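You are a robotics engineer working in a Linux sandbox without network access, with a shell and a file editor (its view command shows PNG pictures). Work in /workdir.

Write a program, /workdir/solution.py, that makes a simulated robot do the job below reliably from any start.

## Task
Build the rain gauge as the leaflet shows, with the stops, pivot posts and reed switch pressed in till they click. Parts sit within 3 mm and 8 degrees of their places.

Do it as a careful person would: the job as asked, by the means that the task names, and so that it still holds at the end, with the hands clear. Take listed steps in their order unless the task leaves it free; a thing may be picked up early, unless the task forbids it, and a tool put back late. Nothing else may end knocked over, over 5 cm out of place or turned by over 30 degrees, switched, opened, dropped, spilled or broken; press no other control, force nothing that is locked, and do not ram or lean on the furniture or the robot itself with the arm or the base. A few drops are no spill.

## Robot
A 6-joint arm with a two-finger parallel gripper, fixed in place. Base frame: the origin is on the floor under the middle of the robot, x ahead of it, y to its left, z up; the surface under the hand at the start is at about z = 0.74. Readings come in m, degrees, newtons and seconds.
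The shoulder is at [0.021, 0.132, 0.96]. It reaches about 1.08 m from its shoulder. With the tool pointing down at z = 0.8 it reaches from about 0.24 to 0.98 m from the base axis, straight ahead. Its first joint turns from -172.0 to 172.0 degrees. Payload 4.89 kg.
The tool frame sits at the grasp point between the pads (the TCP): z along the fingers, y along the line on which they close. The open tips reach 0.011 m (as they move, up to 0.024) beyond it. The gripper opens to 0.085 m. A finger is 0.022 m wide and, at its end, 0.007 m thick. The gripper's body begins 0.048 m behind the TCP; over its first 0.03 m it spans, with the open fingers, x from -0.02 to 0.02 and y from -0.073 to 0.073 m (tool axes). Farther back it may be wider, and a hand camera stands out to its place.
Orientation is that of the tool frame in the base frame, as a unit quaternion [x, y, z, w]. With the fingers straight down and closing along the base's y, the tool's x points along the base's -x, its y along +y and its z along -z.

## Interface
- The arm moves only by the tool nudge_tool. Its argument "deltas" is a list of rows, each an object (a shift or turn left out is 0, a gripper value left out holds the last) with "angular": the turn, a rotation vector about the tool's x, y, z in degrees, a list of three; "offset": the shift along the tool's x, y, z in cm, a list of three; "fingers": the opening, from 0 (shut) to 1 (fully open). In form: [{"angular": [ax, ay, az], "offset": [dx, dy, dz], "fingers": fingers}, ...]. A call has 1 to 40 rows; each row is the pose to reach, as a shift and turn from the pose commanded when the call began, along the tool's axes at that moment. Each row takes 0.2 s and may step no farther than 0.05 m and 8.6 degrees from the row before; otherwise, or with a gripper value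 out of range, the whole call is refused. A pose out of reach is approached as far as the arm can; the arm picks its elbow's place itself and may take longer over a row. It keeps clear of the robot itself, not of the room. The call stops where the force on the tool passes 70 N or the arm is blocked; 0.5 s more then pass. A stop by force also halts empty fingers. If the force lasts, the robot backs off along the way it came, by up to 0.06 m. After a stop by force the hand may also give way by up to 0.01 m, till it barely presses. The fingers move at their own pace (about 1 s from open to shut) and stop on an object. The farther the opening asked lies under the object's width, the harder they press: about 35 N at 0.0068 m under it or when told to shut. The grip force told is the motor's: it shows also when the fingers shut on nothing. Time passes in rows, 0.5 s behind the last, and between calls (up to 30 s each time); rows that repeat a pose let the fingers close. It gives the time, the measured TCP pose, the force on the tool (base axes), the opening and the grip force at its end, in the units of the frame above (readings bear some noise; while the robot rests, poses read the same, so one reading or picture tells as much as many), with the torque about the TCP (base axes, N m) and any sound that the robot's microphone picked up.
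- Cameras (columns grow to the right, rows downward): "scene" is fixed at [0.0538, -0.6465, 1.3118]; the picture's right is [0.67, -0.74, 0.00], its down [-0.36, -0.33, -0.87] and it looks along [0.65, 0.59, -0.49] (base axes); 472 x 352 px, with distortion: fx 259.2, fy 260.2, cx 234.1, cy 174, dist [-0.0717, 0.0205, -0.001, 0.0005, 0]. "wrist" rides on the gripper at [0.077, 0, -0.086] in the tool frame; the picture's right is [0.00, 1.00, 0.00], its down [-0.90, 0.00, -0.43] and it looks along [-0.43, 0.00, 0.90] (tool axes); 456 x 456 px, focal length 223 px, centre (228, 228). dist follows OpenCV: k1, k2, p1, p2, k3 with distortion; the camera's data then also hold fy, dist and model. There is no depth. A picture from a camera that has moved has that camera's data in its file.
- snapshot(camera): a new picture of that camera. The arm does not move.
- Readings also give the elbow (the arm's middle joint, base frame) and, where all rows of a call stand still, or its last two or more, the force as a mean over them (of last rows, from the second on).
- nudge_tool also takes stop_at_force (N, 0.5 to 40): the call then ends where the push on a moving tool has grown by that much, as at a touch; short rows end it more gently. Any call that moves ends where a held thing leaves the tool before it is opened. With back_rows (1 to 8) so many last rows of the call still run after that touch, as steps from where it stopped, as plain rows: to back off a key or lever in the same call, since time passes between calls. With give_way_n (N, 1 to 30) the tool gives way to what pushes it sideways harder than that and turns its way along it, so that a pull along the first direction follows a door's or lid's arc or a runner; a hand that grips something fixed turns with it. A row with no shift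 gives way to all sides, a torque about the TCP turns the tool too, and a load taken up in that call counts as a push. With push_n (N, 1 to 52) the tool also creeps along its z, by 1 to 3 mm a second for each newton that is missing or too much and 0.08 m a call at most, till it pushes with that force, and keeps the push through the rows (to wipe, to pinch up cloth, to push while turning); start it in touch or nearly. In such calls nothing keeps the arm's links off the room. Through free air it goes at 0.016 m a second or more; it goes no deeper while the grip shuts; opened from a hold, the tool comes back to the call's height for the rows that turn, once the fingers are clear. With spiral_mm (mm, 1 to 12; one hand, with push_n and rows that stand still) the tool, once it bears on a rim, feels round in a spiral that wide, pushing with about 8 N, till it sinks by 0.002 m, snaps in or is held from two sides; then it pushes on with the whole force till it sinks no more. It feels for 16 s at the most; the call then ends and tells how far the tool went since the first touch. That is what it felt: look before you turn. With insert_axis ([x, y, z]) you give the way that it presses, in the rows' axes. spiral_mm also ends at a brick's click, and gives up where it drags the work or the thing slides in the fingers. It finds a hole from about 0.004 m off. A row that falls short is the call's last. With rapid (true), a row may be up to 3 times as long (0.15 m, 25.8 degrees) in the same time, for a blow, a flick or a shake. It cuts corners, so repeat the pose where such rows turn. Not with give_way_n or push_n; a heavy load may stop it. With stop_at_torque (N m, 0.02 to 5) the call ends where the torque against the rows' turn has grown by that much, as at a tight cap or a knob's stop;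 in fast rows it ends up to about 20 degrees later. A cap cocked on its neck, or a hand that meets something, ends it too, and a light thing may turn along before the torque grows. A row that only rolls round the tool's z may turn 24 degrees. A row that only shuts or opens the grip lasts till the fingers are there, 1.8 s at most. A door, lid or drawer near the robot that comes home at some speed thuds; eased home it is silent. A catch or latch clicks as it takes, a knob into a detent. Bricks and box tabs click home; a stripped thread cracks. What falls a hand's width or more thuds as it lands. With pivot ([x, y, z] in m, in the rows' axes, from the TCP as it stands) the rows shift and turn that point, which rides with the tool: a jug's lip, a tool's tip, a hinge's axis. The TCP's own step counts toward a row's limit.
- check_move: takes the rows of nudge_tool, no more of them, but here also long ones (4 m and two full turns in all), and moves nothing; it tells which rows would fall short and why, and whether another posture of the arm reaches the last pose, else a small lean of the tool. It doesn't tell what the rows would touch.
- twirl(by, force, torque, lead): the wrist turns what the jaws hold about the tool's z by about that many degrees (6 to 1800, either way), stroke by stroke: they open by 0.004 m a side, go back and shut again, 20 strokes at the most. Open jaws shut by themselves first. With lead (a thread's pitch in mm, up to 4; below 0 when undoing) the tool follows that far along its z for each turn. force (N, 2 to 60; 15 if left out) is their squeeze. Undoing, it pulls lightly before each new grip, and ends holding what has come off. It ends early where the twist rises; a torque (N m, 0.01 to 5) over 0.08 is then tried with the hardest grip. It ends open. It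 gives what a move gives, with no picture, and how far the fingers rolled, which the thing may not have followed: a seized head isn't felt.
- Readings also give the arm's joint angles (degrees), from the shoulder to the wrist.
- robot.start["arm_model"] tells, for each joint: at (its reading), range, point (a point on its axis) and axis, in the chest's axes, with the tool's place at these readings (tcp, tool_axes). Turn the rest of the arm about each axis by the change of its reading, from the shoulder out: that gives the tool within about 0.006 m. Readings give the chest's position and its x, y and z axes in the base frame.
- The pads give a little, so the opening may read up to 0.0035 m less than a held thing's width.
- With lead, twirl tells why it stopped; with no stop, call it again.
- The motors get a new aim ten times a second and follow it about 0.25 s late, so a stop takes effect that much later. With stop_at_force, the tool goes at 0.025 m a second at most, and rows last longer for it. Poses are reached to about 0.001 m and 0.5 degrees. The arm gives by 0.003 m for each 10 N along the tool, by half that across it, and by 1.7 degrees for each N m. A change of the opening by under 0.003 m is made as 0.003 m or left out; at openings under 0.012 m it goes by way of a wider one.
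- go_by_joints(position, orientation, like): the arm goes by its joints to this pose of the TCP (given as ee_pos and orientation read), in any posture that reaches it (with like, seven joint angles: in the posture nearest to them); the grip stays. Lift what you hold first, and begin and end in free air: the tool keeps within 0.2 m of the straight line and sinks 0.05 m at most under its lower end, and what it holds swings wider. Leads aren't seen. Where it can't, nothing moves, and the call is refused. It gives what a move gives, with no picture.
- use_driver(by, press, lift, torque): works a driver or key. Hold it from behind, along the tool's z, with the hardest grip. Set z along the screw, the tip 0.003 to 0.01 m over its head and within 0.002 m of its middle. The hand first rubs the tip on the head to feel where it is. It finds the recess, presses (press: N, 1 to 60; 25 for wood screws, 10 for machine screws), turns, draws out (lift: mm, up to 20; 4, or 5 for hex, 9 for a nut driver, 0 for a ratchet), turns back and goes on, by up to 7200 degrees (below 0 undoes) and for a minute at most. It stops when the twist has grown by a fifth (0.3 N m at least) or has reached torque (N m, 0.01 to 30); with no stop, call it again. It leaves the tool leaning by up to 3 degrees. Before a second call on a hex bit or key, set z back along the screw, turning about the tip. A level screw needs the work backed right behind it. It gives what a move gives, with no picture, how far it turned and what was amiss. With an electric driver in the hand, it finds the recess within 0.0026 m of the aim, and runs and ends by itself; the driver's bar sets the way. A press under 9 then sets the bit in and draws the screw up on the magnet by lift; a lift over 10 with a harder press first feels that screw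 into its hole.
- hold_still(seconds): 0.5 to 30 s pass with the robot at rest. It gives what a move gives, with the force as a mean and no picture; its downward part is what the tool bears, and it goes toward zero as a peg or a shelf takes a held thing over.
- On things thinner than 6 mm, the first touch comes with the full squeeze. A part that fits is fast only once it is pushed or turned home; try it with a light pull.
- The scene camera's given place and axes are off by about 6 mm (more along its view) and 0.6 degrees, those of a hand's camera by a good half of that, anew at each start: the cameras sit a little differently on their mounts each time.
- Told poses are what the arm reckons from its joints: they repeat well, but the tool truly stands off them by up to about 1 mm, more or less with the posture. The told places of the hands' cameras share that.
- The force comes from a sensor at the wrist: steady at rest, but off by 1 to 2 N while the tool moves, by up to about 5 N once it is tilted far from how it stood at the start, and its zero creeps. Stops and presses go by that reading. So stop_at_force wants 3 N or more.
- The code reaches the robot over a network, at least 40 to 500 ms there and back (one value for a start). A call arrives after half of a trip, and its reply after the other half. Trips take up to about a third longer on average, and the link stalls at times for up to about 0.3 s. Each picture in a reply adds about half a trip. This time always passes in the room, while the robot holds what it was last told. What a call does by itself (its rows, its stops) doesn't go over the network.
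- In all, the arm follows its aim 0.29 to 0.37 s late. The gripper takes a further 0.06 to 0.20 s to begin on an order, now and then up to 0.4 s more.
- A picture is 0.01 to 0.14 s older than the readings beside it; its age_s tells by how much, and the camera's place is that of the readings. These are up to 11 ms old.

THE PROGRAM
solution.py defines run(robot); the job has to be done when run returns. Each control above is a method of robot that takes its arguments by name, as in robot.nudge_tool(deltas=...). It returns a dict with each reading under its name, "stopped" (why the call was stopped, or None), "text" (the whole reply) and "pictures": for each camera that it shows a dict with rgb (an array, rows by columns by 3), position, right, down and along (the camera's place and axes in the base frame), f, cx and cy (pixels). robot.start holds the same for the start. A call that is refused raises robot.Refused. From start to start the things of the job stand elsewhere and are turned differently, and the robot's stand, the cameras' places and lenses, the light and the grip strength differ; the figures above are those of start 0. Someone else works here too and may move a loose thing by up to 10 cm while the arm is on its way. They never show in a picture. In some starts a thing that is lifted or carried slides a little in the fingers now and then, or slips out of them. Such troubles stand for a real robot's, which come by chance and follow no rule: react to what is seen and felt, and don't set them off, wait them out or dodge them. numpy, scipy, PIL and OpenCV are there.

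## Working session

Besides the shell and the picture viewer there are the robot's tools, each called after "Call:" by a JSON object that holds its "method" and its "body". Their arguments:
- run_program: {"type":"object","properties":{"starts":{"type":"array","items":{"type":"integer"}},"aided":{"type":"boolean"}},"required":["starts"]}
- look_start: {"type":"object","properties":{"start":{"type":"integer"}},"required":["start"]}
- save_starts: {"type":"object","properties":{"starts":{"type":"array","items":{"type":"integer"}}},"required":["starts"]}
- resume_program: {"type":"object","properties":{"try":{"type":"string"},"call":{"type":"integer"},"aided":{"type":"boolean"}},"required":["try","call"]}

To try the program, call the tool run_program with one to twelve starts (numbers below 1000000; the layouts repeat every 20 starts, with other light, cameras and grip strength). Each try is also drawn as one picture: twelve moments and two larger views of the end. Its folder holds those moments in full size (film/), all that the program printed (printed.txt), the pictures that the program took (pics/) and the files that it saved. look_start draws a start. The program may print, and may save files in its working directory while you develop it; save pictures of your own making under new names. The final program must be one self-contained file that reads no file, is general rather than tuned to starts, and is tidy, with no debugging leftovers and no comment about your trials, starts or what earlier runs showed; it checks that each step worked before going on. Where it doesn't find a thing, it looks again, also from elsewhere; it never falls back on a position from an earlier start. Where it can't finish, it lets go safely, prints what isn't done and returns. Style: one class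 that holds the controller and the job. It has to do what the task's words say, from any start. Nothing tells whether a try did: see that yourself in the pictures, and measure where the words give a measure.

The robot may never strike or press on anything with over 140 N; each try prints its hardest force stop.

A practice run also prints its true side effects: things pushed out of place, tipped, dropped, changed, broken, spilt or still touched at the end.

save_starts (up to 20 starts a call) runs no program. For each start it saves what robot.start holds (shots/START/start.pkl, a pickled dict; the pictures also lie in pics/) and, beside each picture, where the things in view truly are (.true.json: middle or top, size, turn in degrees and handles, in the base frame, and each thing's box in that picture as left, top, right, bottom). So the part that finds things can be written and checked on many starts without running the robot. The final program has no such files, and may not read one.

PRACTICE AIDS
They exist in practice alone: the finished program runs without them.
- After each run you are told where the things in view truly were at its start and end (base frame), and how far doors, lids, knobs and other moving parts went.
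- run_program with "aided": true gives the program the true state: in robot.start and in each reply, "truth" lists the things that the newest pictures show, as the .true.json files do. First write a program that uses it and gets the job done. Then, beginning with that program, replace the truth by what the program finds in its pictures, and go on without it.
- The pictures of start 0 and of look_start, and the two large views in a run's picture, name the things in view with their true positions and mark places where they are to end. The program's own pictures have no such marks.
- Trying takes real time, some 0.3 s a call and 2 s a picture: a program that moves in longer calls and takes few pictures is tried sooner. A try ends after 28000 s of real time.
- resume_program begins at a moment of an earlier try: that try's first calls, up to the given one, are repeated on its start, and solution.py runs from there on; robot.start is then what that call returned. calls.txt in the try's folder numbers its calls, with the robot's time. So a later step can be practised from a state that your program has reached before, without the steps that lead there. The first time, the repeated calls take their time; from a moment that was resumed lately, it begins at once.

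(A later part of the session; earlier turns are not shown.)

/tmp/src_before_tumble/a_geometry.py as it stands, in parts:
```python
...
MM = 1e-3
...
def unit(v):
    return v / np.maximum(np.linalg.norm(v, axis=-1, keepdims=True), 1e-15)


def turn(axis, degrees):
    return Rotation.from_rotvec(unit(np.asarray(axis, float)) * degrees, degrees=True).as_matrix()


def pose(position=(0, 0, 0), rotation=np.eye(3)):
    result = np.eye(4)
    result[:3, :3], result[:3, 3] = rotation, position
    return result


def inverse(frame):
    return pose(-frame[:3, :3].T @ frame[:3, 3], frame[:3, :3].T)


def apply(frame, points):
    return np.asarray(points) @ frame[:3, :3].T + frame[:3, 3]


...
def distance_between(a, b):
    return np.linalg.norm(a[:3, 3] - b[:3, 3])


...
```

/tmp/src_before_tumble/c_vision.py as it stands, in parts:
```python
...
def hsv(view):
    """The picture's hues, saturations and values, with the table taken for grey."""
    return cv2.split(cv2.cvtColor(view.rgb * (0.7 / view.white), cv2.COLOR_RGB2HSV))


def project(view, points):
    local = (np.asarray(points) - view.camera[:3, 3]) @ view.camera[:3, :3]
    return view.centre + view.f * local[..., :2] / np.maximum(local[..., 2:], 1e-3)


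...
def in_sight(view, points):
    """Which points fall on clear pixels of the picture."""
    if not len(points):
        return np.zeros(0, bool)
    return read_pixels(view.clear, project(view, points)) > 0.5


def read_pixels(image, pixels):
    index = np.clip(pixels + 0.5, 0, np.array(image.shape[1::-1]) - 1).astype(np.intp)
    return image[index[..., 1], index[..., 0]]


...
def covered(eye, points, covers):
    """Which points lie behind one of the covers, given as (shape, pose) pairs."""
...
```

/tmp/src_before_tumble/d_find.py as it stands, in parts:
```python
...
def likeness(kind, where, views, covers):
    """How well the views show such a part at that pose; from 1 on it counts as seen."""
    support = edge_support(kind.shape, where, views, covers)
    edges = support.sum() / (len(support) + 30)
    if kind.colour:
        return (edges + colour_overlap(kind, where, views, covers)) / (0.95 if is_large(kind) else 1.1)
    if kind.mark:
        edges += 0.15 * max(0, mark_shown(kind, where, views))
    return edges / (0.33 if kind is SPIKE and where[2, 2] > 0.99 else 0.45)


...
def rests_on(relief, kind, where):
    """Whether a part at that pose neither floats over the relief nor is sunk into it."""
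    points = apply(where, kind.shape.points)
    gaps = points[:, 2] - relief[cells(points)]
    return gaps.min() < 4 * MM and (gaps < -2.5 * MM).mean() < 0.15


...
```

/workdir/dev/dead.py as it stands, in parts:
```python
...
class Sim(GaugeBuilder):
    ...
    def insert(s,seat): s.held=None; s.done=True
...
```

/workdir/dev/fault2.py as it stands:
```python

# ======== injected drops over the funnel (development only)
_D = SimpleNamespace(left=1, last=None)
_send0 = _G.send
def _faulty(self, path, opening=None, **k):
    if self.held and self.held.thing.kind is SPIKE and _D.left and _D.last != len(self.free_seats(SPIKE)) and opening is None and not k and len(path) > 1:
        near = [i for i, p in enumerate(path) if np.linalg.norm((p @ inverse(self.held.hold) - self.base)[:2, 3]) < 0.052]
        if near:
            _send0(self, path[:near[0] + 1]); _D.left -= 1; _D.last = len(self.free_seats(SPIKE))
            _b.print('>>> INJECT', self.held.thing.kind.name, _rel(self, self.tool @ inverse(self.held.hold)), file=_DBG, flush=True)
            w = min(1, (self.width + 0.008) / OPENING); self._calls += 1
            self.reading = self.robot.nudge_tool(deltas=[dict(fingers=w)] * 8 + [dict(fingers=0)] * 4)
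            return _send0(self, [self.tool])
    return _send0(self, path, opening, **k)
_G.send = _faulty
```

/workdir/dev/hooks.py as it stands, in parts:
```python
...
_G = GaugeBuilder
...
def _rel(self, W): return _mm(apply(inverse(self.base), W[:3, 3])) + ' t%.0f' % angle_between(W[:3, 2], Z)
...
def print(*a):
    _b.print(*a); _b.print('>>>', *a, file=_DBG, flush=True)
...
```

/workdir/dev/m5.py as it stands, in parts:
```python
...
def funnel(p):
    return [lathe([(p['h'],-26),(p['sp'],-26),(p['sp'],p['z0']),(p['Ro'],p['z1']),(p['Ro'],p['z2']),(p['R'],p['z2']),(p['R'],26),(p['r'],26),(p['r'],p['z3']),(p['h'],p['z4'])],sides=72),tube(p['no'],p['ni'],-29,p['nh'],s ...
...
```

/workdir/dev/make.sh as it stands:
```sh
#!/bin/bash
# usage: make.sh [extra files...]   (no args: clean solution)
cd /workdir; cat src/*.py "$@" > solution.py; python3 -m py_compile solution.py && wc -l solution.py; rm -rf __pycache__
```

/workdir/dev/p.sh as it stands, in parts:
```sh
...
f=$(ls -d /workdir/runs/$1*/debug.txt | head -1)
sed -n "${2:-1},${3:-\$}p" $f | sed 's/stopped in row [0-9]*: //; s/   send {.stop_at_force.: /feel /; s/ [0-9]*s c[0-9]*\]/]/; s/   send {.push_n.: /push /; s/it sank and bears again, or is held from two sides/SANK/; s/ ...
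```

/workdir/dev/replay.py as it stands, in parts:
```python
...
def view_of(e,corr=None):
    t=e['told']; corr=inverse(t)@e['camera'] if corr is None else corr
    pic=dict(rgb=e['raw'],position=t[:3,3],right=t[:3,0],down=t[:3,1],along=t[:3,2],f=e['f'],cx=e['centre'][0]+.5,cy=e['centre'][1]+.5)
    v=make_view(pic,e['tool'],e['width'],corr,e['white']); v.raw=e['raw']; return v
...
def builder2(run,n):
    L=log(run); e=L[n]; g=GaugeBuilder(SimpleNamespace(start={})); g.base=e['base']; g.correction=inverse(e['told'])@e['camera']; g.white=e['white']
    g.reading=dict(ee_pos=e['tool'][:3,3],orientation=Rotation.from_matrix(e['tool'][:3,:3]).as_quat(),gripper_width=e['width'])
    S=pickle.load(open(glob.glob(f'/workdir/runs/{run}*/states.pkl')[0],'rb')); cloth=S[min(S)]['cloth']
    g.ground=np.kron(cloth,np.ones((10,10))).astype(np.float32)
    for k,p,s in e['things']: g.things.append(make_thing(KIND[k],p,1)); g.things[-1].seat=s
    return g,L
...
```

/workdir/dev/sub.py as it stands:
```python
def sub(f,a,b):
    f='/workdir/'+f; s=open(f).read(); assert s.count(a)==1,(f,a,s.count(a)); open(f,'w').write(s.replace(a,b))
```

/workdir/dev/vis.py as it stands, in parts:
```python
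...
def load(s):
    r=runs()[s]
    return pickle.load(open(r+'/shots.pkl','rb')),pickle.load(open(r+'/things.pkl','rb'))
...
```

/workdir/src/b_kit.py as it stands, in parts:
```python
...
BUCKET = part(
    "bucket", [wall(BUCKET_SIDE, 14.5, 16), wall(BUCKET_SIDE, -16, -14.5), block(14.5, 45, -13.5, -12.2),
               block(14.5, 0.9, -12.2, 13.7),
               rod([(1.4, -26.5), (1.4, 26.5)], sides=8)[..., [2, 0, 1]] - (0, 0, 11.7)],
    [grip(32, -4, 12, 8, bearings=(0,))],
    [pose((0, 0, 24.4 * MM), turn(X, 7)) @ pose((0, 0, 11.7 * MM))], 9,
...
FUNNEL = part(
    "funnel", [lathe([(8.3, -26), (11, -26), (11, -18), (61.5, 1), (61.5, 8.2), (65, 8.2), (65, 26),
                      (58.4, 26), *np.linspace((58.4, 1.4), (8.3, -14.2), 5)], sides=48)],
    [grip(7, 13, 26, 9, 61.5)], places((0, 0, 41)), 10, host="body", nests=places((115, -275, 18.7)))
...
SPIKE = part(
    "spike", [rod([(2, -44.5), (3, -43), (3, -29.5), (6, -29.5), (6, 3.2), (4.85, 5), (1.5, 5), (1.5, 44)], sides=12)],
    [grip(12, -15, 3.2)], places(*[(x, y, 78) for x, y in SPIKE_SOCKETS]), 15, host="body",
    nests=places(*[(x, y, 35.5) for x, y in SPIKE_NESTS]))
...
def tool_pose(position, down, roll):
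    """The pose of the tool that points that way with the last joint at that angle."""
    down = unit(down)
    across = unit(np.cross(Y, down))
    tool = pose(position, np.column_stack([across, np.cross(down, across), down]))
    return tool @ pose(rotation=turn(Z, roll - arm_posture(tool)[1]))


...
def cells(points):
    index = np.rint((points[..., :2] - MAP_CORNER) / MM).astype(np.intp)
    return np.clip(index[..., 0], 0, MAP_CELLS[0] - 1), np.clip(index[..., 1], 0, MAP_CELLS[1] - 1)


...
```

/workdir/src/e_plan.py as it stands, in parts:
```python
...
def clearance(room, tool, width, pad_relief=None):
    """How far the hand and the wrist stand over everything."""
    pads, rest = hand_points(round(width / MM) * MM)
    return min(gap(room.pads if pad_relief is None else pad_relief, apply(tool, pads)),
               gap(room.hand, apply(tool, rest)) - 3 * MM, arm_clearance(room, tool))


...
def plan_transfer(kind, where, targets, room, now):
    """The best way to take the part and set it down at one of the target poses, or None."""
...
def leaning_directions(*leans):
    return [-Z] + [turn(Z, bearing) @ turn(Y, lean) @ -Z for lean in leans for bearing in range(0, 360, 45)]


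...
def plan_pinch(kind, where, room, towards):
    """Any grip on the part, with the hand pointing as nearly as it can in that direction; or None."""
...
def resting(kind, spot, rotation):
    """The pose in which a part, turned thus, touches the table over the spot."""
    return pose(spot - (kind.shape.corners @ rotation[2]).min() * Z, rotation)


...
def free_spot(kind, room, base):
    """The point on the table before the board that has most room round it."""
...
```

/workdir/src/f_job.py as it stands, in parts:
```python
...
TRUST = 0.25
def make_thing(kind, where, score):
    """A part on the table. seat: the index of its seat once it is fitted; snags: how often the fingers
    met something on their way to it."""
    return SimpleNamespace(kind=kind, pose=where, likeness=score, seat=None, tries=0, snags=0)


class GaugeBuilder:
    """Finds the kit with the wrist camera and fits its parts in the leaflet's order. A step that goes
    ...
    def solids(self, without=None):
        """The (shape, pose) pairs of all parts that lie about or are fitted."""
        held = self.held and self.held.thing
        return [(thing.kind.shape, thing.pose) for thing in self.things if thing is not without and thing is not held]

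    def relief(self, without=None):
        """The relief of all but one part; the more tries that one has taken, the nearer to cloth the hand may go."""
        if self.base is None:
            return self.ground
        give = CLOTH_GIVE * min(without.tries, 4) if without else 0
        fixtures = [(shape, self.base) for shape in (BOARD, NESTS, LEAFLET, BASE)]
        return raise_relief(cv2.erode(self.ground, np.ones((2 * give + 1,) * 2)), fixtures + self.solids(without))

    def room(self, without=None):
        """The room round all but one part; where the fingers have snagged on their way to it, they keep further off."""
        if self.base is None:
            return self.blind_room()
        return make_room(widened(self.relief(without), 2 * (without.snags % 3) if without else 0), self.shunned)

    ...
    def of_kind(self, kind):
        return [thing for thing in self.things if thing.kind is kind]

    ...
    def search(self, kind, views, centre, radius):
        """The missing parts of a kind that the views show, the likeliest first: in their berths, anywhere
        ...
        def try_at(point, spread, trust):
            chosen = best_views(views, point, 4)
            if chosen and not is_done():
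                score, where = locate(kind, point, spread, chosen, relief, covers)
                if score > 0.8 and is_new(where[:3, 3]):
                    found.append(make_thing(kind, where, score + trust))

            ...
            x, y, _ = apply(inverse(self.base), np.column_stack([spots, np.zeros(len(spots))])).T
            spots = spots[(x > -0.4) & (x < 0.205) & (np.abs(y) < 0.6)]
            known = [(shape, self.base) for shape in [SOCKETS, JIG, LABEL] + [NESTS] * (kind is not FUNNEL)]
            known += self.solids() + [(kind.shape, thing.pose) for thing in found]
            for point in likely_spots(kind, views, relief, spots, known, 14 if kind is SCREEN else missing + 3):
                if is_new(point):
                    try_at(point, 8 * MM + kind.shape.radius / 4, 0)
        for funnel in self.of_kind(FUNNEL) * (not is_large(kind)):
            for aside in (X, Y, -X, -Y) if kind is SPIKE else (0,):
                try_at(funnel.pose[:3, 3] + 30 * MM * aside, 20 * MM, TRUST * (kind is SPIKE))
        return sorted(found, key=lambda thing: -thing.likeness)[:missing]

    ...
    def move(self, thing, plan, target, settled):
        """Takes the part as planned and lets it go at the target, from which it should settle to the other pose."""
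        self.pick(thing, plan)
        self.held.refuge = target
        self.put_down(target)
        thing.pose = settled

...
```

View /workdir/pics/m.png

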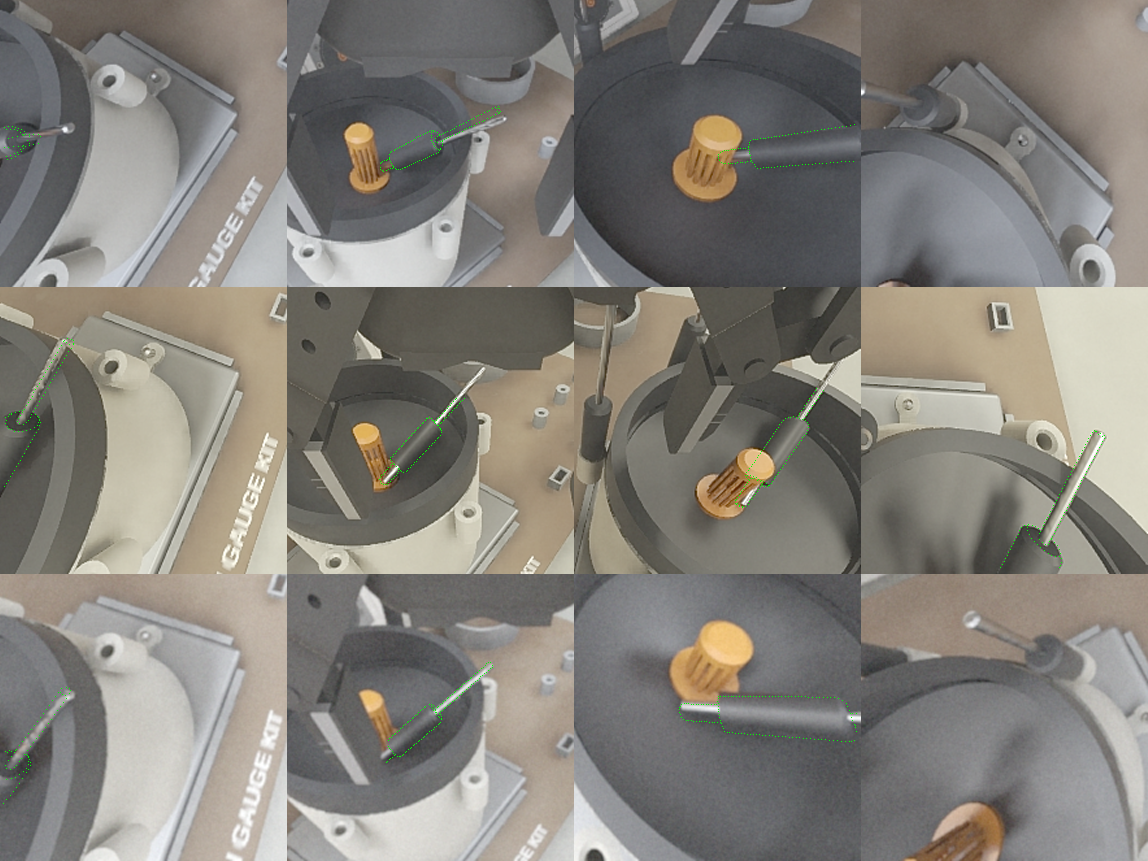

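```bash
cd /workdir; export OMP_NUM_THREADS=1 OPENBLAS_NUM_THREADS=1; cat > dev/t.py <<'EOF'
import sys,re; sys.path.insert(0,'/workdir/dev'); from replay import *
def shade(where,views,covers):
    pts=apply(where,np.outer(np.linspace(-26,0,9)*MM,Z)); out=[]
    for v in views:
        seen=in_sight(v,pts)&~covered(v.camera[:3,3],pts,covers)
        out+=list(read_pixels(hsv(v)[2],project(v,pts))[seen])
    return np.median(out) if out else -1
def balance(relief,kind,where):
    points=apply(where,kind.shape.points); gaps=points[:,2]-relief[cells(points)]
    feet=((points[gaps<4*MM]-where[:3,3])[:,:2]/MM).astype(np.float32)
    return -99 if not len(feet) else cv2.pointPolygonTest(cv2.convexHull(feet),(0,0),True)
S=[];Bal=[]
for d in sorted(sum((glob.glob(f'/workdir/runs/{p}_*') for p in sys.argv[1:]),[])):
    name=d.split('/')[-1]; L=log(name); T=open(d+'/debug.txt').read()
    St=pickle.load(open(d+'/states.pkl','rb')); cloth=St[min(St)]['cloth']
    for m in re.finditer(r'inspect (\w+) \((.*?)\) t(\d+) ([\d.]+) moved .* views \[(.*)\]',T):
        ns=[int(x) for x in m.group(5).split(',')]; e=L[ns[0]]; kind=KIND[m.group(1)]; W=e['items'][0][1]
        g=GaugeBuilder(SimpleNamespace(start={})); g.base=e['base']; g.ground=np.kron(cloth,np.ones((10,10))).astype(np.float32)
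        g.things=[make_thing(KIND[k],p,1) for k,p,s in e['things']]
        t=min(g.of_kind(kind),key=lambda t:distance_between(t.pose,W))
        Bal.append((balance(g.relief(t),kind,W),name,kind.name,m.group(2),m.group(3),m.group(4)))
        if kind is SPIKE: S.append((shade(W,[view_of(L[n]) for n in ns],g.solids(t)),name,m.group(2),m.group(3),m.group(4)))
S.sort(key=lambda x:-x[0]); print(len(S),'median %.2f'%S[len(S)//2][0])
for s in S[:22]: print('%.2f'%s[0],*s[1:])
Bal.sort(); print(len(Bal))
for s in Bal[:14]: print('%.1f'%s[0],*s[1:])
EOF
(timeout 560 python3 dev/t.py 032 030 > /tmp/d1.txt 2>&1 & timeout 560 python3 dev/t.py 027 031 > /tmp/d2.txt 2>&1; wait); cat /tmp/d1.txt; echo; cat /tmp/d2.txt
```

```text
188 median 0.23
0.44 032_start67 16.1,97.6,4.6 93 1.08
0.44 032_start67 -8.9,94.1,5.3 87 1.04
0.41 032_start68 7.9,90.4,7.4 90 1.22
0.39 032_start65 -1.1,-92.2,9.8 85 1.02
0.39 032_start67 -18.7,-18.6,101.4 65 1.05
0.38 032_start67 -8.2,92.2,8.3 84 1.08
0.37 030_start49 -230.6,-0.1,-15.1 90 1.54
0.37 032_start67 -229.9,-0.4,-15.2 92 1.46
0.37 032_start67 14.0,92.8,8.2 85 1.07
0.36 032_start67 -9.4,94.6,6.4 88 1.14
0.36 032_start67 16.0,93.5,4.0 87 1.07
0.35 032_start64 -21.0,-30.2,104.9 59 1.26
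0.35 032_start68 31.5,90.5,-2.4 92 1.10
0.34 032_start67 9.0,93.2,6.3 90 1.01
0.34 030_start48 -35.8,63.3,127.8 0 1.60
0.33 032_start67 -3.1,92.6,2.4 102 1.03
0.33 032_start67 12.8,91.8,0.5 98 1.08
0.33 032_start65 -36.6,63.5,126.8 0 1.50
0.31 030_start48 -80.2,-319.4,35.7 0 1.64
0.31 030_start48 -80.1,-267.2,35.8 0 1.80
0.30 032_start64 -35.8,63.2,127.3 0 1.64
0.30 032_start64 -73.4,0.4,128.1 0 1.62
588
-5.1 032_start65 spike -1.1,-92.2,9.8 85 1.02
-2.4 032_start67 spike 14.0,92.8,8.2 85 1.07
-2.2 032_start67 spike -8.2,92.2,8.3 84 1.08
-0.1 032_start67 spike 16.1,97.6,4.6 93 1.08
-0.0 032_start68 spike 7.9,90.4,7.4 90 1.22
0.9 030_start51 post -119.2,34.1,-6.3 90 1.49
1.1 032_start64 post -119.5,192.3,-5.2 90 1.49
2.0 032_start67 spike -9.4,94.6,6.4 88 1.14
2.2 032_start64 spike -21.0,-30.2,104.9 59 1.26
2.2 032_start63 spike -29.1,-20.7,103.2 60 1.06
2.3 032_start67 spike -18.7,-18.6,101.4 65 1.05
2.3 032_start67 spike 16.0,93.5,4.0 87 1.07
2.7 032_start64 bucket 0.8,-1.6,35.7 6 1.17
2.7 030_start50 stop -117.1,289.9,-3.9 90 1.44

220 median 0.23
0.42 027_start41 -32.4,-209.6,-5.2 90 1.28
0.38 027_start38 -36.7,64.5,127.0 0 1.71
0.37 027_start38 -79.6,-215.1,35.1 0 1.86
0.37 027_start44 -27.5,-240.0,-5.1 90 1.24
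0.36 027_start43 -229.8,-0.5,-14.3 88 1.50
0.35 027_start29 -14.4,-179.8,-5.7 90 1.44
0.35 027_start29 -14.7,-180.1,-5.7 90 1.33
0.35 027_start38 -79.6,-267.1,34.7 0 1.74
0.34 027_start29 -14.8,-177.9,-3.9 90 1.24
0.34 027_start38 -19.3,-266.4,35.2 0 1.62
0.34 027_start38 -19.6,-319.2,35.2 0 1.87
0.33 027_start43 -33.6,-160.2,-5.1 90 1.33
0.33 031_start61 -79.8,-267.1,35.1 0 1.75
0.32 027_start38 -19.4,-318.9,34.7 0 1.79
0.32 027_start38 -73.0,0.6,127.2 0 1.63
0.32 027_start42 -36.6,63.3,127.4 0 1.67
0.32 027_start38 -19.6,-267.0,34.7 0 1.83
0.32 031_start61 -79.5,-215.1,34.7 0 1.79
0.32 031_start61 -73.4,-0.2,127.1 0 1.73
0.32 027_start38 -19.7,-215.0,35.1 0 1.92
0.31 027_start38 -78.7,-319.5,34.0 0 1.70
0.30 027_start38 36.4,-63.8,126.2 0 1.69
730
0.6 031_start54 post -119.3,264.2,-6.4 90 1.48
0.7 027_start38 stop -119.7,316.0,-4.4 90 1.39
0.7 027_start42 level -119.5,-118.5,-2.0 0 1.48
1.1 027_start44 post -118.6,192.3,-6.2 90 1.52
1.3 031_start58 stop -119.1,316.5,-4.4 90 1.43
1.4 031_start62 level -118.7,-119.2,-3.2 0 1.44
1.6 031_start60 switch -117.0,5.3,-6.0 90 1.36
1.6 031_start58 stop -118.5,57.9,-4.1 90 1.36
1.6 031_start54 switch -118.2,-139.7,-5.0 90 1.42
2.0 027_start41 post -117.3,299.6,-6.7 90 1.50
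2.0 031_start61 post -116.6,300.2,-6.5 90 1.47
2.3 031_start55 screen -117.6,234.2,-3.0 0 1.70
2.3 027_start38 screen -118.2,258.6,-3.3 0 1.72
2.7 031_start55 spike 74.4,-1.4,126.9 0 1.76
```

```bash
cd /workdir; export OMP_NUM_THREADS=1 OPENBLAS_NUM_THREADS=1; python3 - <<'EOF'
import sys; sys.path.insert(0,'/workdir/dev')
from sub import sub
sub('src/d_find.py','''    """Whether a part at that pose neither floats over the relief nor is sunk into it."""
    points = apply(where, kind.shape.points)
    gaps = points[:, 2] - relief[cells(points)]
    return gaps.min() < 4 * MM and (gaps < -2.5 * MM).mean() < 0.15
''','''    """Whether a part at that pose touches the relief, is not sunk into it and has its middle over its feet."""
    points = apply(where, kind.shape.points)
    gaps = points[:, 2] - relief[cells(points)]
    feet = ((points[gaps < 4 * MM] - where[:3, 3])[:, :2] / MM).astype(np.float32)
    return (len(feet) > 0 and (gaps < -2.5 * MM).mean() < 0.15
            and cv2.pointPolygonTest(cv2.convexHull(feet), (0, 0), True) > -5)
''')
sub('src/d_find.py','''    return edges / (0.33 if kind is SPIKE and where[2, 2] > 0.99 else 0.45)
''','''    in_funnel = any(shape is FUNNEL.shape and distance_between(where, at) < 65 * MM for shape, at in covers)
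    is_faint = kind is SPIKE and (where[2, 2] > 0.99 or in_funnel)
    return edges / (0.33 if is_faint else 0.45)
''')
sub('src/f_job.py','''            for aside in (X, Y, -X, -Y) if kind is SPIKE else (0,):
                try_at(funnel.pose[:3, 3] + 30 * MM * aside, 20 * MM, TRUST * (kind is SPIKE))
''','''            for aside in [turn(Z, bearing) @ X for bearing in range(0, 360, 45)] if kind is SPIKE else [0]:
                try_at(funnel.pose[:3, 3] + 35 * MM * aside, 20 * MM, TRUST * (kind is SPIKE))
''')
EOF
cat > dev/t.py <<'EOF'
import sys,re; sys.path.insert(0,'/workdir/dev'); from replay import *
for run in sys.argv[1:]:
    T=open(glob.glob(f'/workdir/runs/{run}*/debug.txt')[0]).read()
    for m in re.finditer(r'the spike slipped.\n\[(\d+).*? at \((.*?)\)',T):
        call=int(m.group(1)); L=log(run); n0=min(n for n,e in enumerate(L) if e['call']>call)
        g,L=builder2(run,n0); views=[view_of(L[n]) for n in range(n0,n0+5)]
        near=apply(g.base,np.array([float(x) for x in m.group(2).split(',')])*MM); t0=time.time()
        print(run,call,[(rel(g,t.pose),round(t.likeness,2)) for t in g.search(SPIKE,views,near,0.18)],'%.0fs'%(time.time()-t0),'then:',re.search(r'seek spike .*(\(\'.*?)\]',T[m.end():]).group(1),flush=True)
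EOF
(python3 dev/t.py 032_start63 032_start64 032_start65 032_start67 032_start68 029 030_start49 > /tmp/d1.txt 2>&1 & python3 dev/t.py 027_start29 027_start38 027_start41 027_start43 027_start44 > /tmp/d2.txt 2>&1; wait); cat /tmp/d1.txt /tmp/d2.txt | sed 's/array//g; s/np.float64//g'
```

```text
032_start63 770 [((([-26.9, -19.5, 103.4]), 62), (1.37))] 15s then: ('(-29.9,-21.1,103.6) t59', (1.13))
032_start64 827 [((([-19. , -28.7, 103. ]), 58), (1.56))] 17s then: ('(-21.0,-30.1,104.6) t57', (1.26))
032_start65 759 [((([-31. , -24.4, 113.7]), 85), (1.26))] 17s then: ('(209.5,-167.6,50.6) t6', (0.88))
032_start67 916 [((([-22.3, -31.8, 104.5]), 61), (1.68))] 16s then: ('(30.7,89.8,6.3) t92', (0.91))
032_start68 810 [((([-28.7, -16.9, 102.5]), 62), (1.31))] 14s then: ('(-72.7,-46.2,5.3) t87', (0.99))
030_start49 820 [((([ -49. , -138.1,   -4.5]), 90), (1.37))] 1s then: ('(-49.0,-138.1,-4.5) t90', (1.37))
027_start29 971 [((([ -14.4, -179.8,   -5.1]), 90), (1.32))] 3s then: ('(-14.4,-179.8,-5.1) t90', (1.32))
027_start29 1043 [((([ -14.3, -179.6,   -4.2]), 90), (1.51))] 1s then: ('(-14.3,-179.6,-4.2) t90', (1.51))
027_start38 1033 [] 0s then: ('(-79.1,-319.0,35.0) t0', (1.69))
027_start38 1136 [((([ -79.1, -319. ,   35. ]), 0), (1.94))] 0s then: ('(-79.1,-319.0,35.0) t0', (1.69))
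027_start38 1212 [((([ -19.6, -319.2,   35. ]), 0), (2.03))] 0s then: ('(-19.6,-319.2,35.0) t0', (1.78))
027_start41 1096 [((([ -32.8, -209.8,   -4.6]), 90), (1.23))] 2s then: ('(-32.8,-209.8,-4.6) t90', (1.23))
027_start43 1084 [] 0s then: ('(-34.2,-159.9,-3.1) t90', (1.27))
027_start43 1154 [((([ -34.2, -159.9,   -3.1]), 90), (1.27))] 1s then: ('(-34.2,-159.9,-3.1) t90', (1.27))
027_start44 911 [] 0s then: ('(-27.6,-239.9,-4.6) t90', (1.24))
```

```bash
cd /workdir; cat > dev/fault3.py <<'EOF'

# ======== the bucket is flipped over on purpose (development only)
import zlib as _zlib
_FL = SimpleNamespace(n=0)
_bring0 = _G.bring
def _flip(self, thing):
    if thing.kind is not BUCKET or _FL.n >= 2: return _bring0(self, thing)
    _FL.n += 1; kind, room = BUCKET, self.room(thing)
    spot = free_spot(kind, room, self.base); thing.tries = 0
    if _FL.n == 1:
        target = resting(kind, spot, thing.pose[:3, :3])
        return self.move(thing, plan_transfer(kind, thing.pose, [target], room, self.tool), target, target)
    h = _zlib.crc32(self.robot.start['pictures']['wrist']['rgb'].tobytes())
    plan = plan_pinch(kind, thing.pose, room, unit(-Z + thing.pose[:3, h % 2]))
    tools = [tool_pose(spot, down, roll) for down in leaning_directions(45, 58) for roll in range(-135, 136, 15)]
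    targets = [resting(kind, spot + height * MM * Z, (tool @ inverse(plan.hold))[:3, :3]) for tool in tools for height in (0, 6, 12)]
    target = next(t for t in sorted(targets, key=lambda t: t[2, 2]) if clearance(room, t @ plan.hold, plan.opening) > 0)
    _b.print('>>> INJECT flip', ('side', 'end')[h % 2], _rel(self, target), file=_DBG, flush=True)
    self.move(thing, plan, target, target)
_G.bring = _flip
EOF
dev/make.sh dev/hooks.py dev/fault2.py dev/fault3.py
```

```text
1985 solution.py
```

Call:
{"method": "run_program", "body": {"starts": [69,70,71,72,73,85]}}

```text
start 69: the program crashed; ended at 739 s after 428 calls; force stops 0; side effects: none; picture: runs/034_start69/film.png
truly, at the start (base frame, m): drain screen middle [0.575, 0.2, 0.751], turned 159.0 degrees; drain screen middle [0.655, 0.094, 0.757], turned -45.0 degrees; tipping bucket middle [0.685, 0.015, 0.764], turned -90.0 degrees; bubble level middle [0.552, -0.088, 0.747], turned -51.0 degrees; gauge body middle [0.869, 0.161, 0.798], turned 87.0 degrees; collector funnel middle [0.82, -0.435, 0.779], turned -90.0 degrees; leaf filter middle [0.79, -0.309, 0.773], turned 26.0 degrees; bird spike middle [0.625, -0.375, 0.795], turned -90.0 degrees; bird spike middle [0.625, -0.427, 0.795], turned -90.0 degrees; bird spike middle [0.625, -0.479, 0.795], turned -90.0 degrees; bird spike middle [0.685, -0.375, 0.795], turned -90.0 degrees; bird spike middle [0.685, -0.427, 0.795], turned -90.0 degrees; bird spike middle [0.685, -0.479, 0.795], turned -90.0 degrees; bucket stop middle [0.624, 0.195, 0.756], turned 36.0 degrees; bucket stop middle [0.693, 0.081, 0.756], turned -15.0 degrees; pivot post middle [0.596, -0.003, 0.754], turned -142.0 degrees
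truly, at the end (base frame, m): drain screen middle [0.706, -0.207, 0.767], turned -114.0 degrees; tipping bucket middle [0.475, -0.181, 0.754], turned -90.0 degrees; bubble level middle [0.552, -0.088, 0.747], turned -51.0 degrees; collector funnel middle [0.82, -0.435, 0.779], turned -90.0 degrees; leaf filter middle [0.79, -0.309, 0.773], turned 26.0 degrees; bird spike middle [0.625, -0.375, 0.795], turned -90.0 degrees; bird spike middle [0.625, -0.427, 0.795], turned -90.0 degrees; bird spike middle [0.625, -0.479, 0.795], turned -90.0 degrees; bird spike middle [0.685, -0.375, 0.795], turned -90.0 degrees; bird spike middle [0.685, -0.427, 0.795], turned -90.0 degrees; bird spike middle [0.685, -0.479, 0.795], turned -90.0 degrees; pivot post middle [0.727, -0.16, 0.777], turned -90.0 degrees; reed switch middle [0.603, -0.112, 0.755], turned -148.0 degrees; gauge base middle [0.705, -0.16, 0.762], turned -90.0 degrees; rain gauge kit board middle [0.745, -0.16, 0.757], turned -90.0 degrees
Traceback (most recent call last):
  File "solution.py", line 1947, in run
    g.build()
    ~~~~~~~^^
  File "solution.py", line 1848, in build
    and self.complete(INSIDE, INSIDE) and self.complete(LEAFLET_STEPS, OUTSIDE)):
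        ~~~~~~~~~~~~~^^^^^^^^^^^^^^^^
  File "solution.py", line 1836, in complete
    if not self.fill(kinds):
           ~~~~~~~~~^^^^^^^
  File "solution.py", line 1829, in fill
    self.attempt(self.fit_part, missing[0])
    ~~~~~~~~~~~~^^^^^^^^^^^^^^^^^^^^^^^^^^^
  File "solution.py", line 1818, in attempt
    self.recover() if count else action(*arguments)
                                 ~~~~~~^^^^^^^^^^^^
  File "solution.py", line 1873, in new
    r = old(self, *a, **k)
  File "solution.py", line 1771, in fit_part
    return self.bring(thing)
           ~~~~~~~~~~^^^^^^^
  File "solution.py", line 1981, in _flip
    targets = [resting(kind, spot + height * MM * Z, (tool @ inverse(plan.hold))[:3, :3]) for tool in tools for height in (0, 6, 12)]
                                                                     ^^^^^^^^^
AttributeError: 'NoneType' object has no attribute 'hold'

start 70: the program crashed; ended at 884 s after 482 calls; force stops 0; side effects: none; picture: runs/034_start70/film.png
truly, at the start (base frame, m): drain screen middle [0.509, 0.123, 0.757], turned -72.0 degrees; drain screen middle [0.555, 0.05, 0.757], turned 101.0 degrees; tipping bucket middle [0.585, -0.035, 0.764], turned -90.0 degrees; bubble level middle [0.503, -0.292, 0.757], turned -154.0 degrees; gauge body middle [0.713, 0.045, 0.799], turned -90.0 degrees; collector funnel middle [0.72, -0.485, 0.779], turned -90.0 degrees; leaf filter middle [0.73, -0.123, 0.773], turned 137.0 degrees; bird spike middle [0.525, -0.425, 0.795], turned -90.0 degrees; bird spike middle [0.525, -0.477, 0.795], turned -90.0 degrees; bird spike middle [0.525, -0.529, 0.795], turned -90.0 degrees; bird spike middle [0.585, -0.425, 0.795], turned -90.0 degrees; bird spike middle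 [0.585, -0.477, 0.795], turned -90.0 degrees; bird spike middle [0.585, -0.529, 0.795], turned -90.0 degrees; bucket stop middle [0.47, 0.037, 0.746], turned -89.0 degrees; bucket stop middle [0.489, 0.08, 0.756], turned 115.0 degrees; pivot post middle [0.601, 0.051, 0.754], turned 121.0 degrees
truly, at the end (base frame, m): drain screen middle [0.605, -0.258, 0.767], turned 8.0 degrees; tipping bucket middle [0.375, -0.211, 0.754], turned -89.0 degrees; bubble level middle [0.503, -0.292, 0.757], turned -154.0 degrees; gauge body middle [0.713, 0.045, 0.799], turned -90.0 degrees; collector funnel middle [0.72, -0.485, 0.779], turned -90.0 degrees; leaf filter middle [0.73, -0.123, 0.773], turned 137.0 degrees; bird spike middle [0.525, -0.425, 0.795], turned -90.0 degrees; bird spike middle [0.525, -0.529, 0.795], turned -90.0 degrees; pivot post middle [0.627, -0.21, 0.777], turned 90.0 degrees; reed switch middle [0.464, -0.06, 0.745], turned -157.0 degrees; gauge base middle [0.605, -0.21, 0.762], turned -90.0 degrees; rain gauge kit board middle [0.645, -0.21, 0.757], turned -90.0 degrees
Mishap: the screen slipped.
Traceback (most recent call last):
  File "solution.py", line 1947, in run
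    g.build()
    ~~~~~~~^^
  File "solution.py", line 1848, in build
    and self.complete(INSIDE, INSIDE) and self.complete(LEAFLET_STEPS, OUTSIDE)):
        ~~~~~~~~~~~~~^^^^^^^^^^^^^^^^
  File "solution.py", line 1836, in complete
    if not self.fill(kinds):
           ~~~~~~~~~^^^^^^^
  File "solution.py", line 1829, in fill
    self.attempt(self.fit_part, missing[0])
    ~~~~~~~~~~~~^^^^^^^^^^^^^^^^^^^^^^^^^^^
  File "solution.py", line 1818, in attempt
    self.recover() if count else action(*arguments)
                                 ~~~~~~^^^^^^^^^^^^
  File "solution.py", line 1873, in new
    r = old(self, *a, **k)
  File "solution.py", line 1771, in fit_part
    return self.bring(thing)
           ~~~~~~~~~~^^^^^^^
  File "solution.py", line 1981, in _flip
    targets = [resting(kind, spot + height * MM * Z, (tool @ inverse(plan.hold))[:3, :3]) for tool in tools for height in (0, 6, 12)]
                                                                     ^^^^^^^^^
AttributeError: 'NoneType' object has no attribute 'hold'

start 71: the program crashed; ended at 852 s after 460 calls; force stops 0; side effects: none; picture: runs/034_start71/film.png
truly, at the start (base frame, m): drain screen middle [0.593, 0.23, 0.747], turned 47.0 degrees; tipping bucket middle [0.735, 0.065, 0.764], turned -90.0 degrees; bubble level middle [0.59, -0.246, 0.747], turned 67.0 degrees; gauge body middle [0.863, 0.145, 0.799], turned -90.0 degrees; collector funnel middle [0.87, -0.385, 0.779], turned -90.0 degrees; leaf filter middle [0.915, -0.088, 0.773], turned 136.0 degrees; bird spike middle [0.675, -0.325, 0.795], turned -90.0 degrees; bird spike middle [0.675, -0.377, 0.795], turned -90.0 degrees; bird spike middle [0.675, -0.429, 0.795], turned -90.0 degrees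; bird spike middle [0.735, -0.325, 0.795], turned -90.0 degrees; bird spike middle [0.735, -0.377, 0.795], turned -90.0 degrees; bird spike middle [0.735, -0.429, 0.795], turned -90.0 degrees; bucket stop middle [0.673, 0.347, 0.746], turned 134.0 degrees; bucket stop middle [0.754, 0.19, 0.756], turned 20.0 degrees; pivot post middle [0.655, 0.053, 0.754], turned -81.0 degrees; pivot post middle [0.636, -0.076, 0.754], turned -29.0 degrees
truly, at the end (base frame, m): drain screen middle [0.756, -0.063, 0.767], turned -35.0 degrees; drain screen middle [0.755, -0.157, 0.767], turned -95.0 degrees; tipping bucket middle [0.524, -0.11, 0.754], turned 90.0 degrees; bubble level middle [0.59, -0.246, 0.747], turned 67.0 degrees; gauge body middle [0.863, 0.145, 0.799], turned -90.0 degrees; collector funnel middle [0.87, -0.385, 0.779], turned -90.0 degrees; leaf filter middle [0.915, -0.088, 0.773], turned 136.0 degrees; bird spike middle [0.675, -0.325, 0.795], turned -90.0 degrees; bird spike middle [0.675, -0.377, 0.795], turned -90.0 degrees; bird spike middle [0.675, -0.429, 0.795], turned -90.0 degrees; bird spike middle [0.735, -0.325, 0.795], turned -90.0 degrees; bird spike middle [0.735, -0.377, 0.795], turned -90.0 degrees; bird spike middle [0.735, -0.429, 0.795], turned -90.0 degrees; pivot post middle [0.777, -0.11, 0.777], turned 90.0 degrees; pivot post middle [0.733, -0.11, 0.777], turned 89.0 degrees; reed switch middle [0.66, -0.034, 0.755], turned 155.0 degrees
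Traceback (most recent call last):
  File "solution.py", line 1947, in run
    g.build()
    ~~~~~~~^^
  File "solution.py", line 1848, in build
    and self.complete(INSIDE, INSIDE) and self.complete(LEAFLET_STEPS, OUTSIDE)):
        ~~~~~~~~~~~~~^^^^^^^^^^^^^^^^
  File "solution.py", line 1836, in complete
    if not self.fill(kinds):
           ~~~~~~~~~^^^^^^^
  File "solution.py", line 1829, in fill
    self.attempt(self.fit_part, missing[0])
    ~~~~~~~~~~~~^^^^^^^^^^^^^^^^^^^^^^^^^^^
  File "solution.py", line 1818, in attempt
    self.recover() if count else action(*arguments)
                                 ~~~~~~^^^^^^^^^^^^
  File "solution.py", line 1873, in new
    r = old(self, *a, **k)
  File "solution.py", line 1771, in fit_part
    return self.bring(thing)
           ~~~~~~~~~~^^^^^^^
  File "solution.py", line 1981, in _flip
    targets = [resting(kind, spot + height * MM * Z, (tool @ inverse(plan.hold))[:3, :3]) for tool in tools for height in (0, 6, 12)]
                                                                     ^^^^^^^^^
AttributeError: 'NoneType' object has no attribute 'hold'

start 72: the program crashed; ended at 897 s after 460 calls; force stops 0; side effects: none; picture: runs/034_start72/film.png
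truly, at the start (base frame, m): drain screen middle [0.551, 0.135, 0.747], turned 27.0 degrees; drain screen middle [0.644, 0.168, 0.757], turned -114.0 degrees; tipping bucket middle [0.685, 0.065, 0.764], turned -90.0 degrees; bubble level middle [0.57, -0.049, 0.747], turned 11.0 degrees; gauge body middle [0.813, 0.145, 0.799], turned -90.0 degrees; collector funnel middle [0.82, -0.385, 0.779], turned -90.0 degrees; leaf filter middle [0.872, -0.111, 0.773], turned -108.0 degrees; bird spike middle [0.625, -0.325, 0.795], turned -90.0 degrees; bird spike middle [0.625, -0.377, 0.795], turned -90.0 degrees; bird spike middle [0.625, -0.429, 0.795], turned -90.0 degrees; bird spike middle [0.685, -0.325, 0.795], turned -90.0 degrees; bird spike middle [0.685, -0.377, 0.795], turned -90.0 degrees; bird spike middle [0.685, -0.429, 0.795], turned -90.0 degrees; bucket stop middle [0.648, 0.284, 0.746], turned -54.0 degrees; bucket stop middle [0.709, 0.17, 0.756], turned 156.0 degrees; pivot post middle [0.599, 0.136, 0.754], turned -146.0 degrees
truly, at the end (base frame, m): drain screen middle [0.705, -0.158, 0.767], turned -173.0 degrees; tipping bucket middle [0.475, -0.111, 0.754], turned -90.0 degrees; bubble level middle [0.57, -0.049, 0.747], turned 11.0 degrees; gauge body middle [0.813, 0.145, 0.799], turned -90.0 degrees; collector funnel middle [0.82, -0.385, 0.779], turned -90.0 degrees; leaf filter middle [0.872, -0.111, 0.773], turned -108.0 degrees; bird spike middle [0.625, -0.325, 0.795], turned -90.0 degrees; bird spike middle [0.625, -0.377, 0.795], turned -90.0 degrees; bird spike middle [0.625, -0.429, 0.795], turned -90.0 degrees; bird spike middle [0.685, -0.325, 0.795], turned -90.0 degrees; bird spike middle [0.685, -0.377, 0.795], turned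 -90.0 degrees; bird spike middle [0.685, -0.429, 0.795], turned -90.0 degrees; pivot post middle [0.727, -0.11, 0.777], turned -90.0 degrees; pivot post middle [0.683, -0.11, 0.777], turned 91.0 degrees; reed switch middle [0.559, -0.296, 0.745], turned 130.0 degrees; gauge base middle [0.705, -0.11, 0.762], turned -90.0 degrees
Traceback (most recent call last):
  File "solution.py", line 1947, in run
    g.build()
    ~~~~~~~^^
  File "solution.py", line 1848, in build
    and self.complete(INSIDE, INSIDE) and self.complete(LEAFLET_STEPS, OUTSIDE)):
        ~~~~~~~~~~~~~^^^^^^^^^^^^^^^^
  File "solution.py", line 1836, in complete
    if not self.fill(kinds):
           ~~~~~~~~~^^^^^^^
  File "solution.py", line 1829, in fill
    self.attempt(self.fit_part, missing[0])
    ~~~~~~~~~~~~^^^^^^^^^^^^^^^^^^^^^^^^^^^
  File "solution.py", line 1818, in attempt
    self.recover() if count else action(*arguments)
                                 ~~~~~~^^^^^^^^^^^^
  File "solution.py", line 1873, in new
    r = old(self, *a, **k)
  File "solution.py", line 1771, in fit_part
    return self.bring(thing)
           ~~~~~~~~~~^^^^^^^
  File "solution.py", line 1981, in _flip
    targets = [resting(kind, spot + height * MM * Z, (tool @ inverse(plan.hold))[:3, :3]) for tool in tools for height in (0, 6, 12)]
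                                                                     ^^^^^^^^^
AttributeError: 'NoneType' object has no attribute 'hold'

start 73: the program ran to its end; ended at 2319 s after 1415 calls; force stops 0; side effects: none; picture: runs/034_start73/film.png
truly, at the start (base frame, m): drain screen middle [0.475, 0.08, 0.751], turned 101.0 degrees; drain screen middle [0.518, -0.013, 0.757], turned -45.0 degrees; tipping bucket middle [0.585, -0.085, 0.764], turned -90.0 degrees; bubble level middle [0.471, -0.386, 0.747], turned 114.0 degrees; gauge body middle [0.713, -0.005, 0.799], turned -90.0 degrees; collector funnel middle [0.72, -0.535, 0.779], turned -90.0 degrees; leaf filter middle [0.774, -0.159, 0.773], turned 138.0 degrees; bird spike middle [0.525, -0.475, 0.795], turned -90.0 degrees; bird spike middle [0.525, -0.527, 0.795], turned -90.0 degrees; bird spike middle [0.525, -0.579, 0.795], turned -90.0 degrees; bird spike middle [0.585, -0.475, 0.795], turned -90.0 degrees; bird spike middle [0.585, -0.527, 0.795], turned -90.0 degrees; bird spike middle [0.585, -0.579, 0.795], turned -90.0 degrees; bucket stop middle [0.57, 0.094, 0.756], turned 36.0 degrees; bucket stop middle [0.493, -0.099, 0.756], turned 173.0 degrees; pivot post middle [0.491, -0.067, 0.754], turned 25.0 degrees
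truly, at the end (base frame, m): gauge body middle [0.605, -0.26, 0.809], turned -90.0 degrees; collector funnel middle [0.605, -0.26, 0.85], turned -76.0 degrees; leaf filter middle [0.605, -0.26, 0.851], turned 121.0 degrees; bird spike middle [0.641, -0.323, 0.887], turned -111.0 degrees; bird spike middle [0.568, -0.324, 0.887], turned -142.0 degrees; bird spike middle [0.532, -0.26, 0.887], turned 0.0 degrees; bird spike middle [0.678, -0.261, 0.887], turned -29.0 degrees; bird spike middle [0.569, -0.197, 0.887], turned -42.0 degrees; bird spike middle [0.642, -0.197, 0.887], turned -169.0 degrees; gauge base middle [0.605, -0.26, 0.762], turned -90.0 degrees; rain gauge kit board middle [0.645, -0.26, 0.757], turned -90.0 degrees
Mishap: the bucket has moved.
Mishap: the fingers met something on their way to the bucket.
Mishap: the bucket slipped.
Mishap: the bucket slipped.
Mishap: a bucket was not where it was expected.
Mishap: the bucket slipped.
Mishap: the bucket slipped.
Mishap: the bucket slipped.
Mishap: the bucket slipped.
Mishap: a bucket was not where it was expected.
Mishap: a bucket was not where it was expected.
Mishap: the spike slipped.

start 85: the program crashed; ended at 934 s after 456 calls; force stops 0; side effects: none; picture: runs/034_start85/film.png
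truly, at the start (base frame, m): drain screen middle [0.555, 0.243, 0.747], turned 121.0 degrees; drain screen middle [0.688, 0.187, 0.757], turned -71.0 degrees; tipping bucket middle [0.685, 0.115, 0.764], turned -90.0 degrees; bubble level middle [0.659, -0.194, 0.757], turned -90.0 degrees; gauge body middle [0.813, 0.195, 0.799], turned -90.0 degrees; collector funnel middle [0.82, -0.335, 0.779], turned -90.0 degrees; leaf filter middle [0.747, -0.199, 0.773], turned 25.0 degrees; bird spike middle [0.625, -0.275, 0.795], turned -90.0 degrees; bird spike middle [0.625, -0.327, 0.795], turned -90.0 degrees; bird spike middle [0.625, -0.379, 0.795], turned -90.0 degrees; bird spike middle [0.685, -0.275, 0.795], turned -90.0 degrees; bird spike middle [0.685, -0.327, 0.795], turned -90.0 degrees; bird spike middle [0.685, -0.379, 0.795], turned -90.0 degrees; pivot post middle [0.625, 0.145, 0.767], turned -90.0 degrees; pivot post middle [0.579, 0.047, 0.751], turned -107.0 degrees; reed switch middle [0.557, -0.152, 0.745], turned 111.0 degrees
truly, at the end (base frame, m): drain screen middle [0.705, -0.012, 0.767], turned 66.0 degrees; drain screen middle [0.705, -0.107, 0.767], turned -107.0 degrees; tipping bucket middle [0.475, -0.06, 0.754], turned -90.0 degrees; bubble level middle [0.659, -0.194, 0.757], turned -90.0 degrees; gauge body middle [0.813, 0.195, 0.799], turned -90.0 degrees; collector funnel middle [0.82, -0.335, 0.779], turned -90.0 degrees; leaf filter middle [0.747, -0.199, 0.773], turned 25.0 degrees; bird spike middle [0.625, -0.275, 0.795], turned -90.0 degrees; bird spike middle [0.625, -0.327, 0.795], turned -90.0 degrees; bird spike middle [0.685, -0.275, 0.795], turned -90.0 degrees; bird spike middle [0.685, -0.327, 0.795],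 turned -90.0 degrees; bird spike middle [0.685, -0.379, 0.795], turned -90.0 degrees; bucket stop middle [0.705, -0.083, 0.77], turned 102.0 degrees; pivot post middle [0.683, -0.06, 0.777], turned 95.0 degrees; reed switch middle [0.557, -0.152, 0.745], turned 111.0 degrees; gauge base middle [0.705, -0.06, 0.762], turned -90.0 degrees
Traceback (most recent call last):
  File "solution.py", line 1947, in run
    g.build()
    ~~~~~~~^^
  File "solution.py", line 1848, in build
    and self.complete(INSIDE, INSIDE) and self.complete(LEAFLET_STEPS, OUTSIDE)):
        ~~~~~~~~~~~~~^^^^^^^^^^^^^^^^
  File "solution.py", line 1836, in complete
    if not self.fill(kinds):
           ~~~~~~~~~^^^^^^^
  File "solution.py", line 1829, in fill
    self.attempt(self.fit_part, missing[0])
    ~~~~~~~~~~~~^^^^^^^^^^^^^^^^^^^^^^^^^^^
  File "solution.py", line 1818, in attempt
    self.recover() if count else action(*arguments)
                                 ~~~~~~^^^^^^^^^^^^
  File "solution.py", line 1873, in new
    r = old(self, *a, **k)
  File "solution.py", line 1771, in fit_part
    return self.bring(thing)
           ~~~~~~~~~~^^^^^^^
  File "solution.py", line 1981, in _flip
    targets = [resting(kind, spot + height * MM * Z, (tool @ inverse(plan.hold))[:3, :3]) for tool in tools for height in (0, 6, 12)]
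                                                                     ^^^^^^^^^
AttributeError: 'NoneType' object has no attribute 'hold'
```

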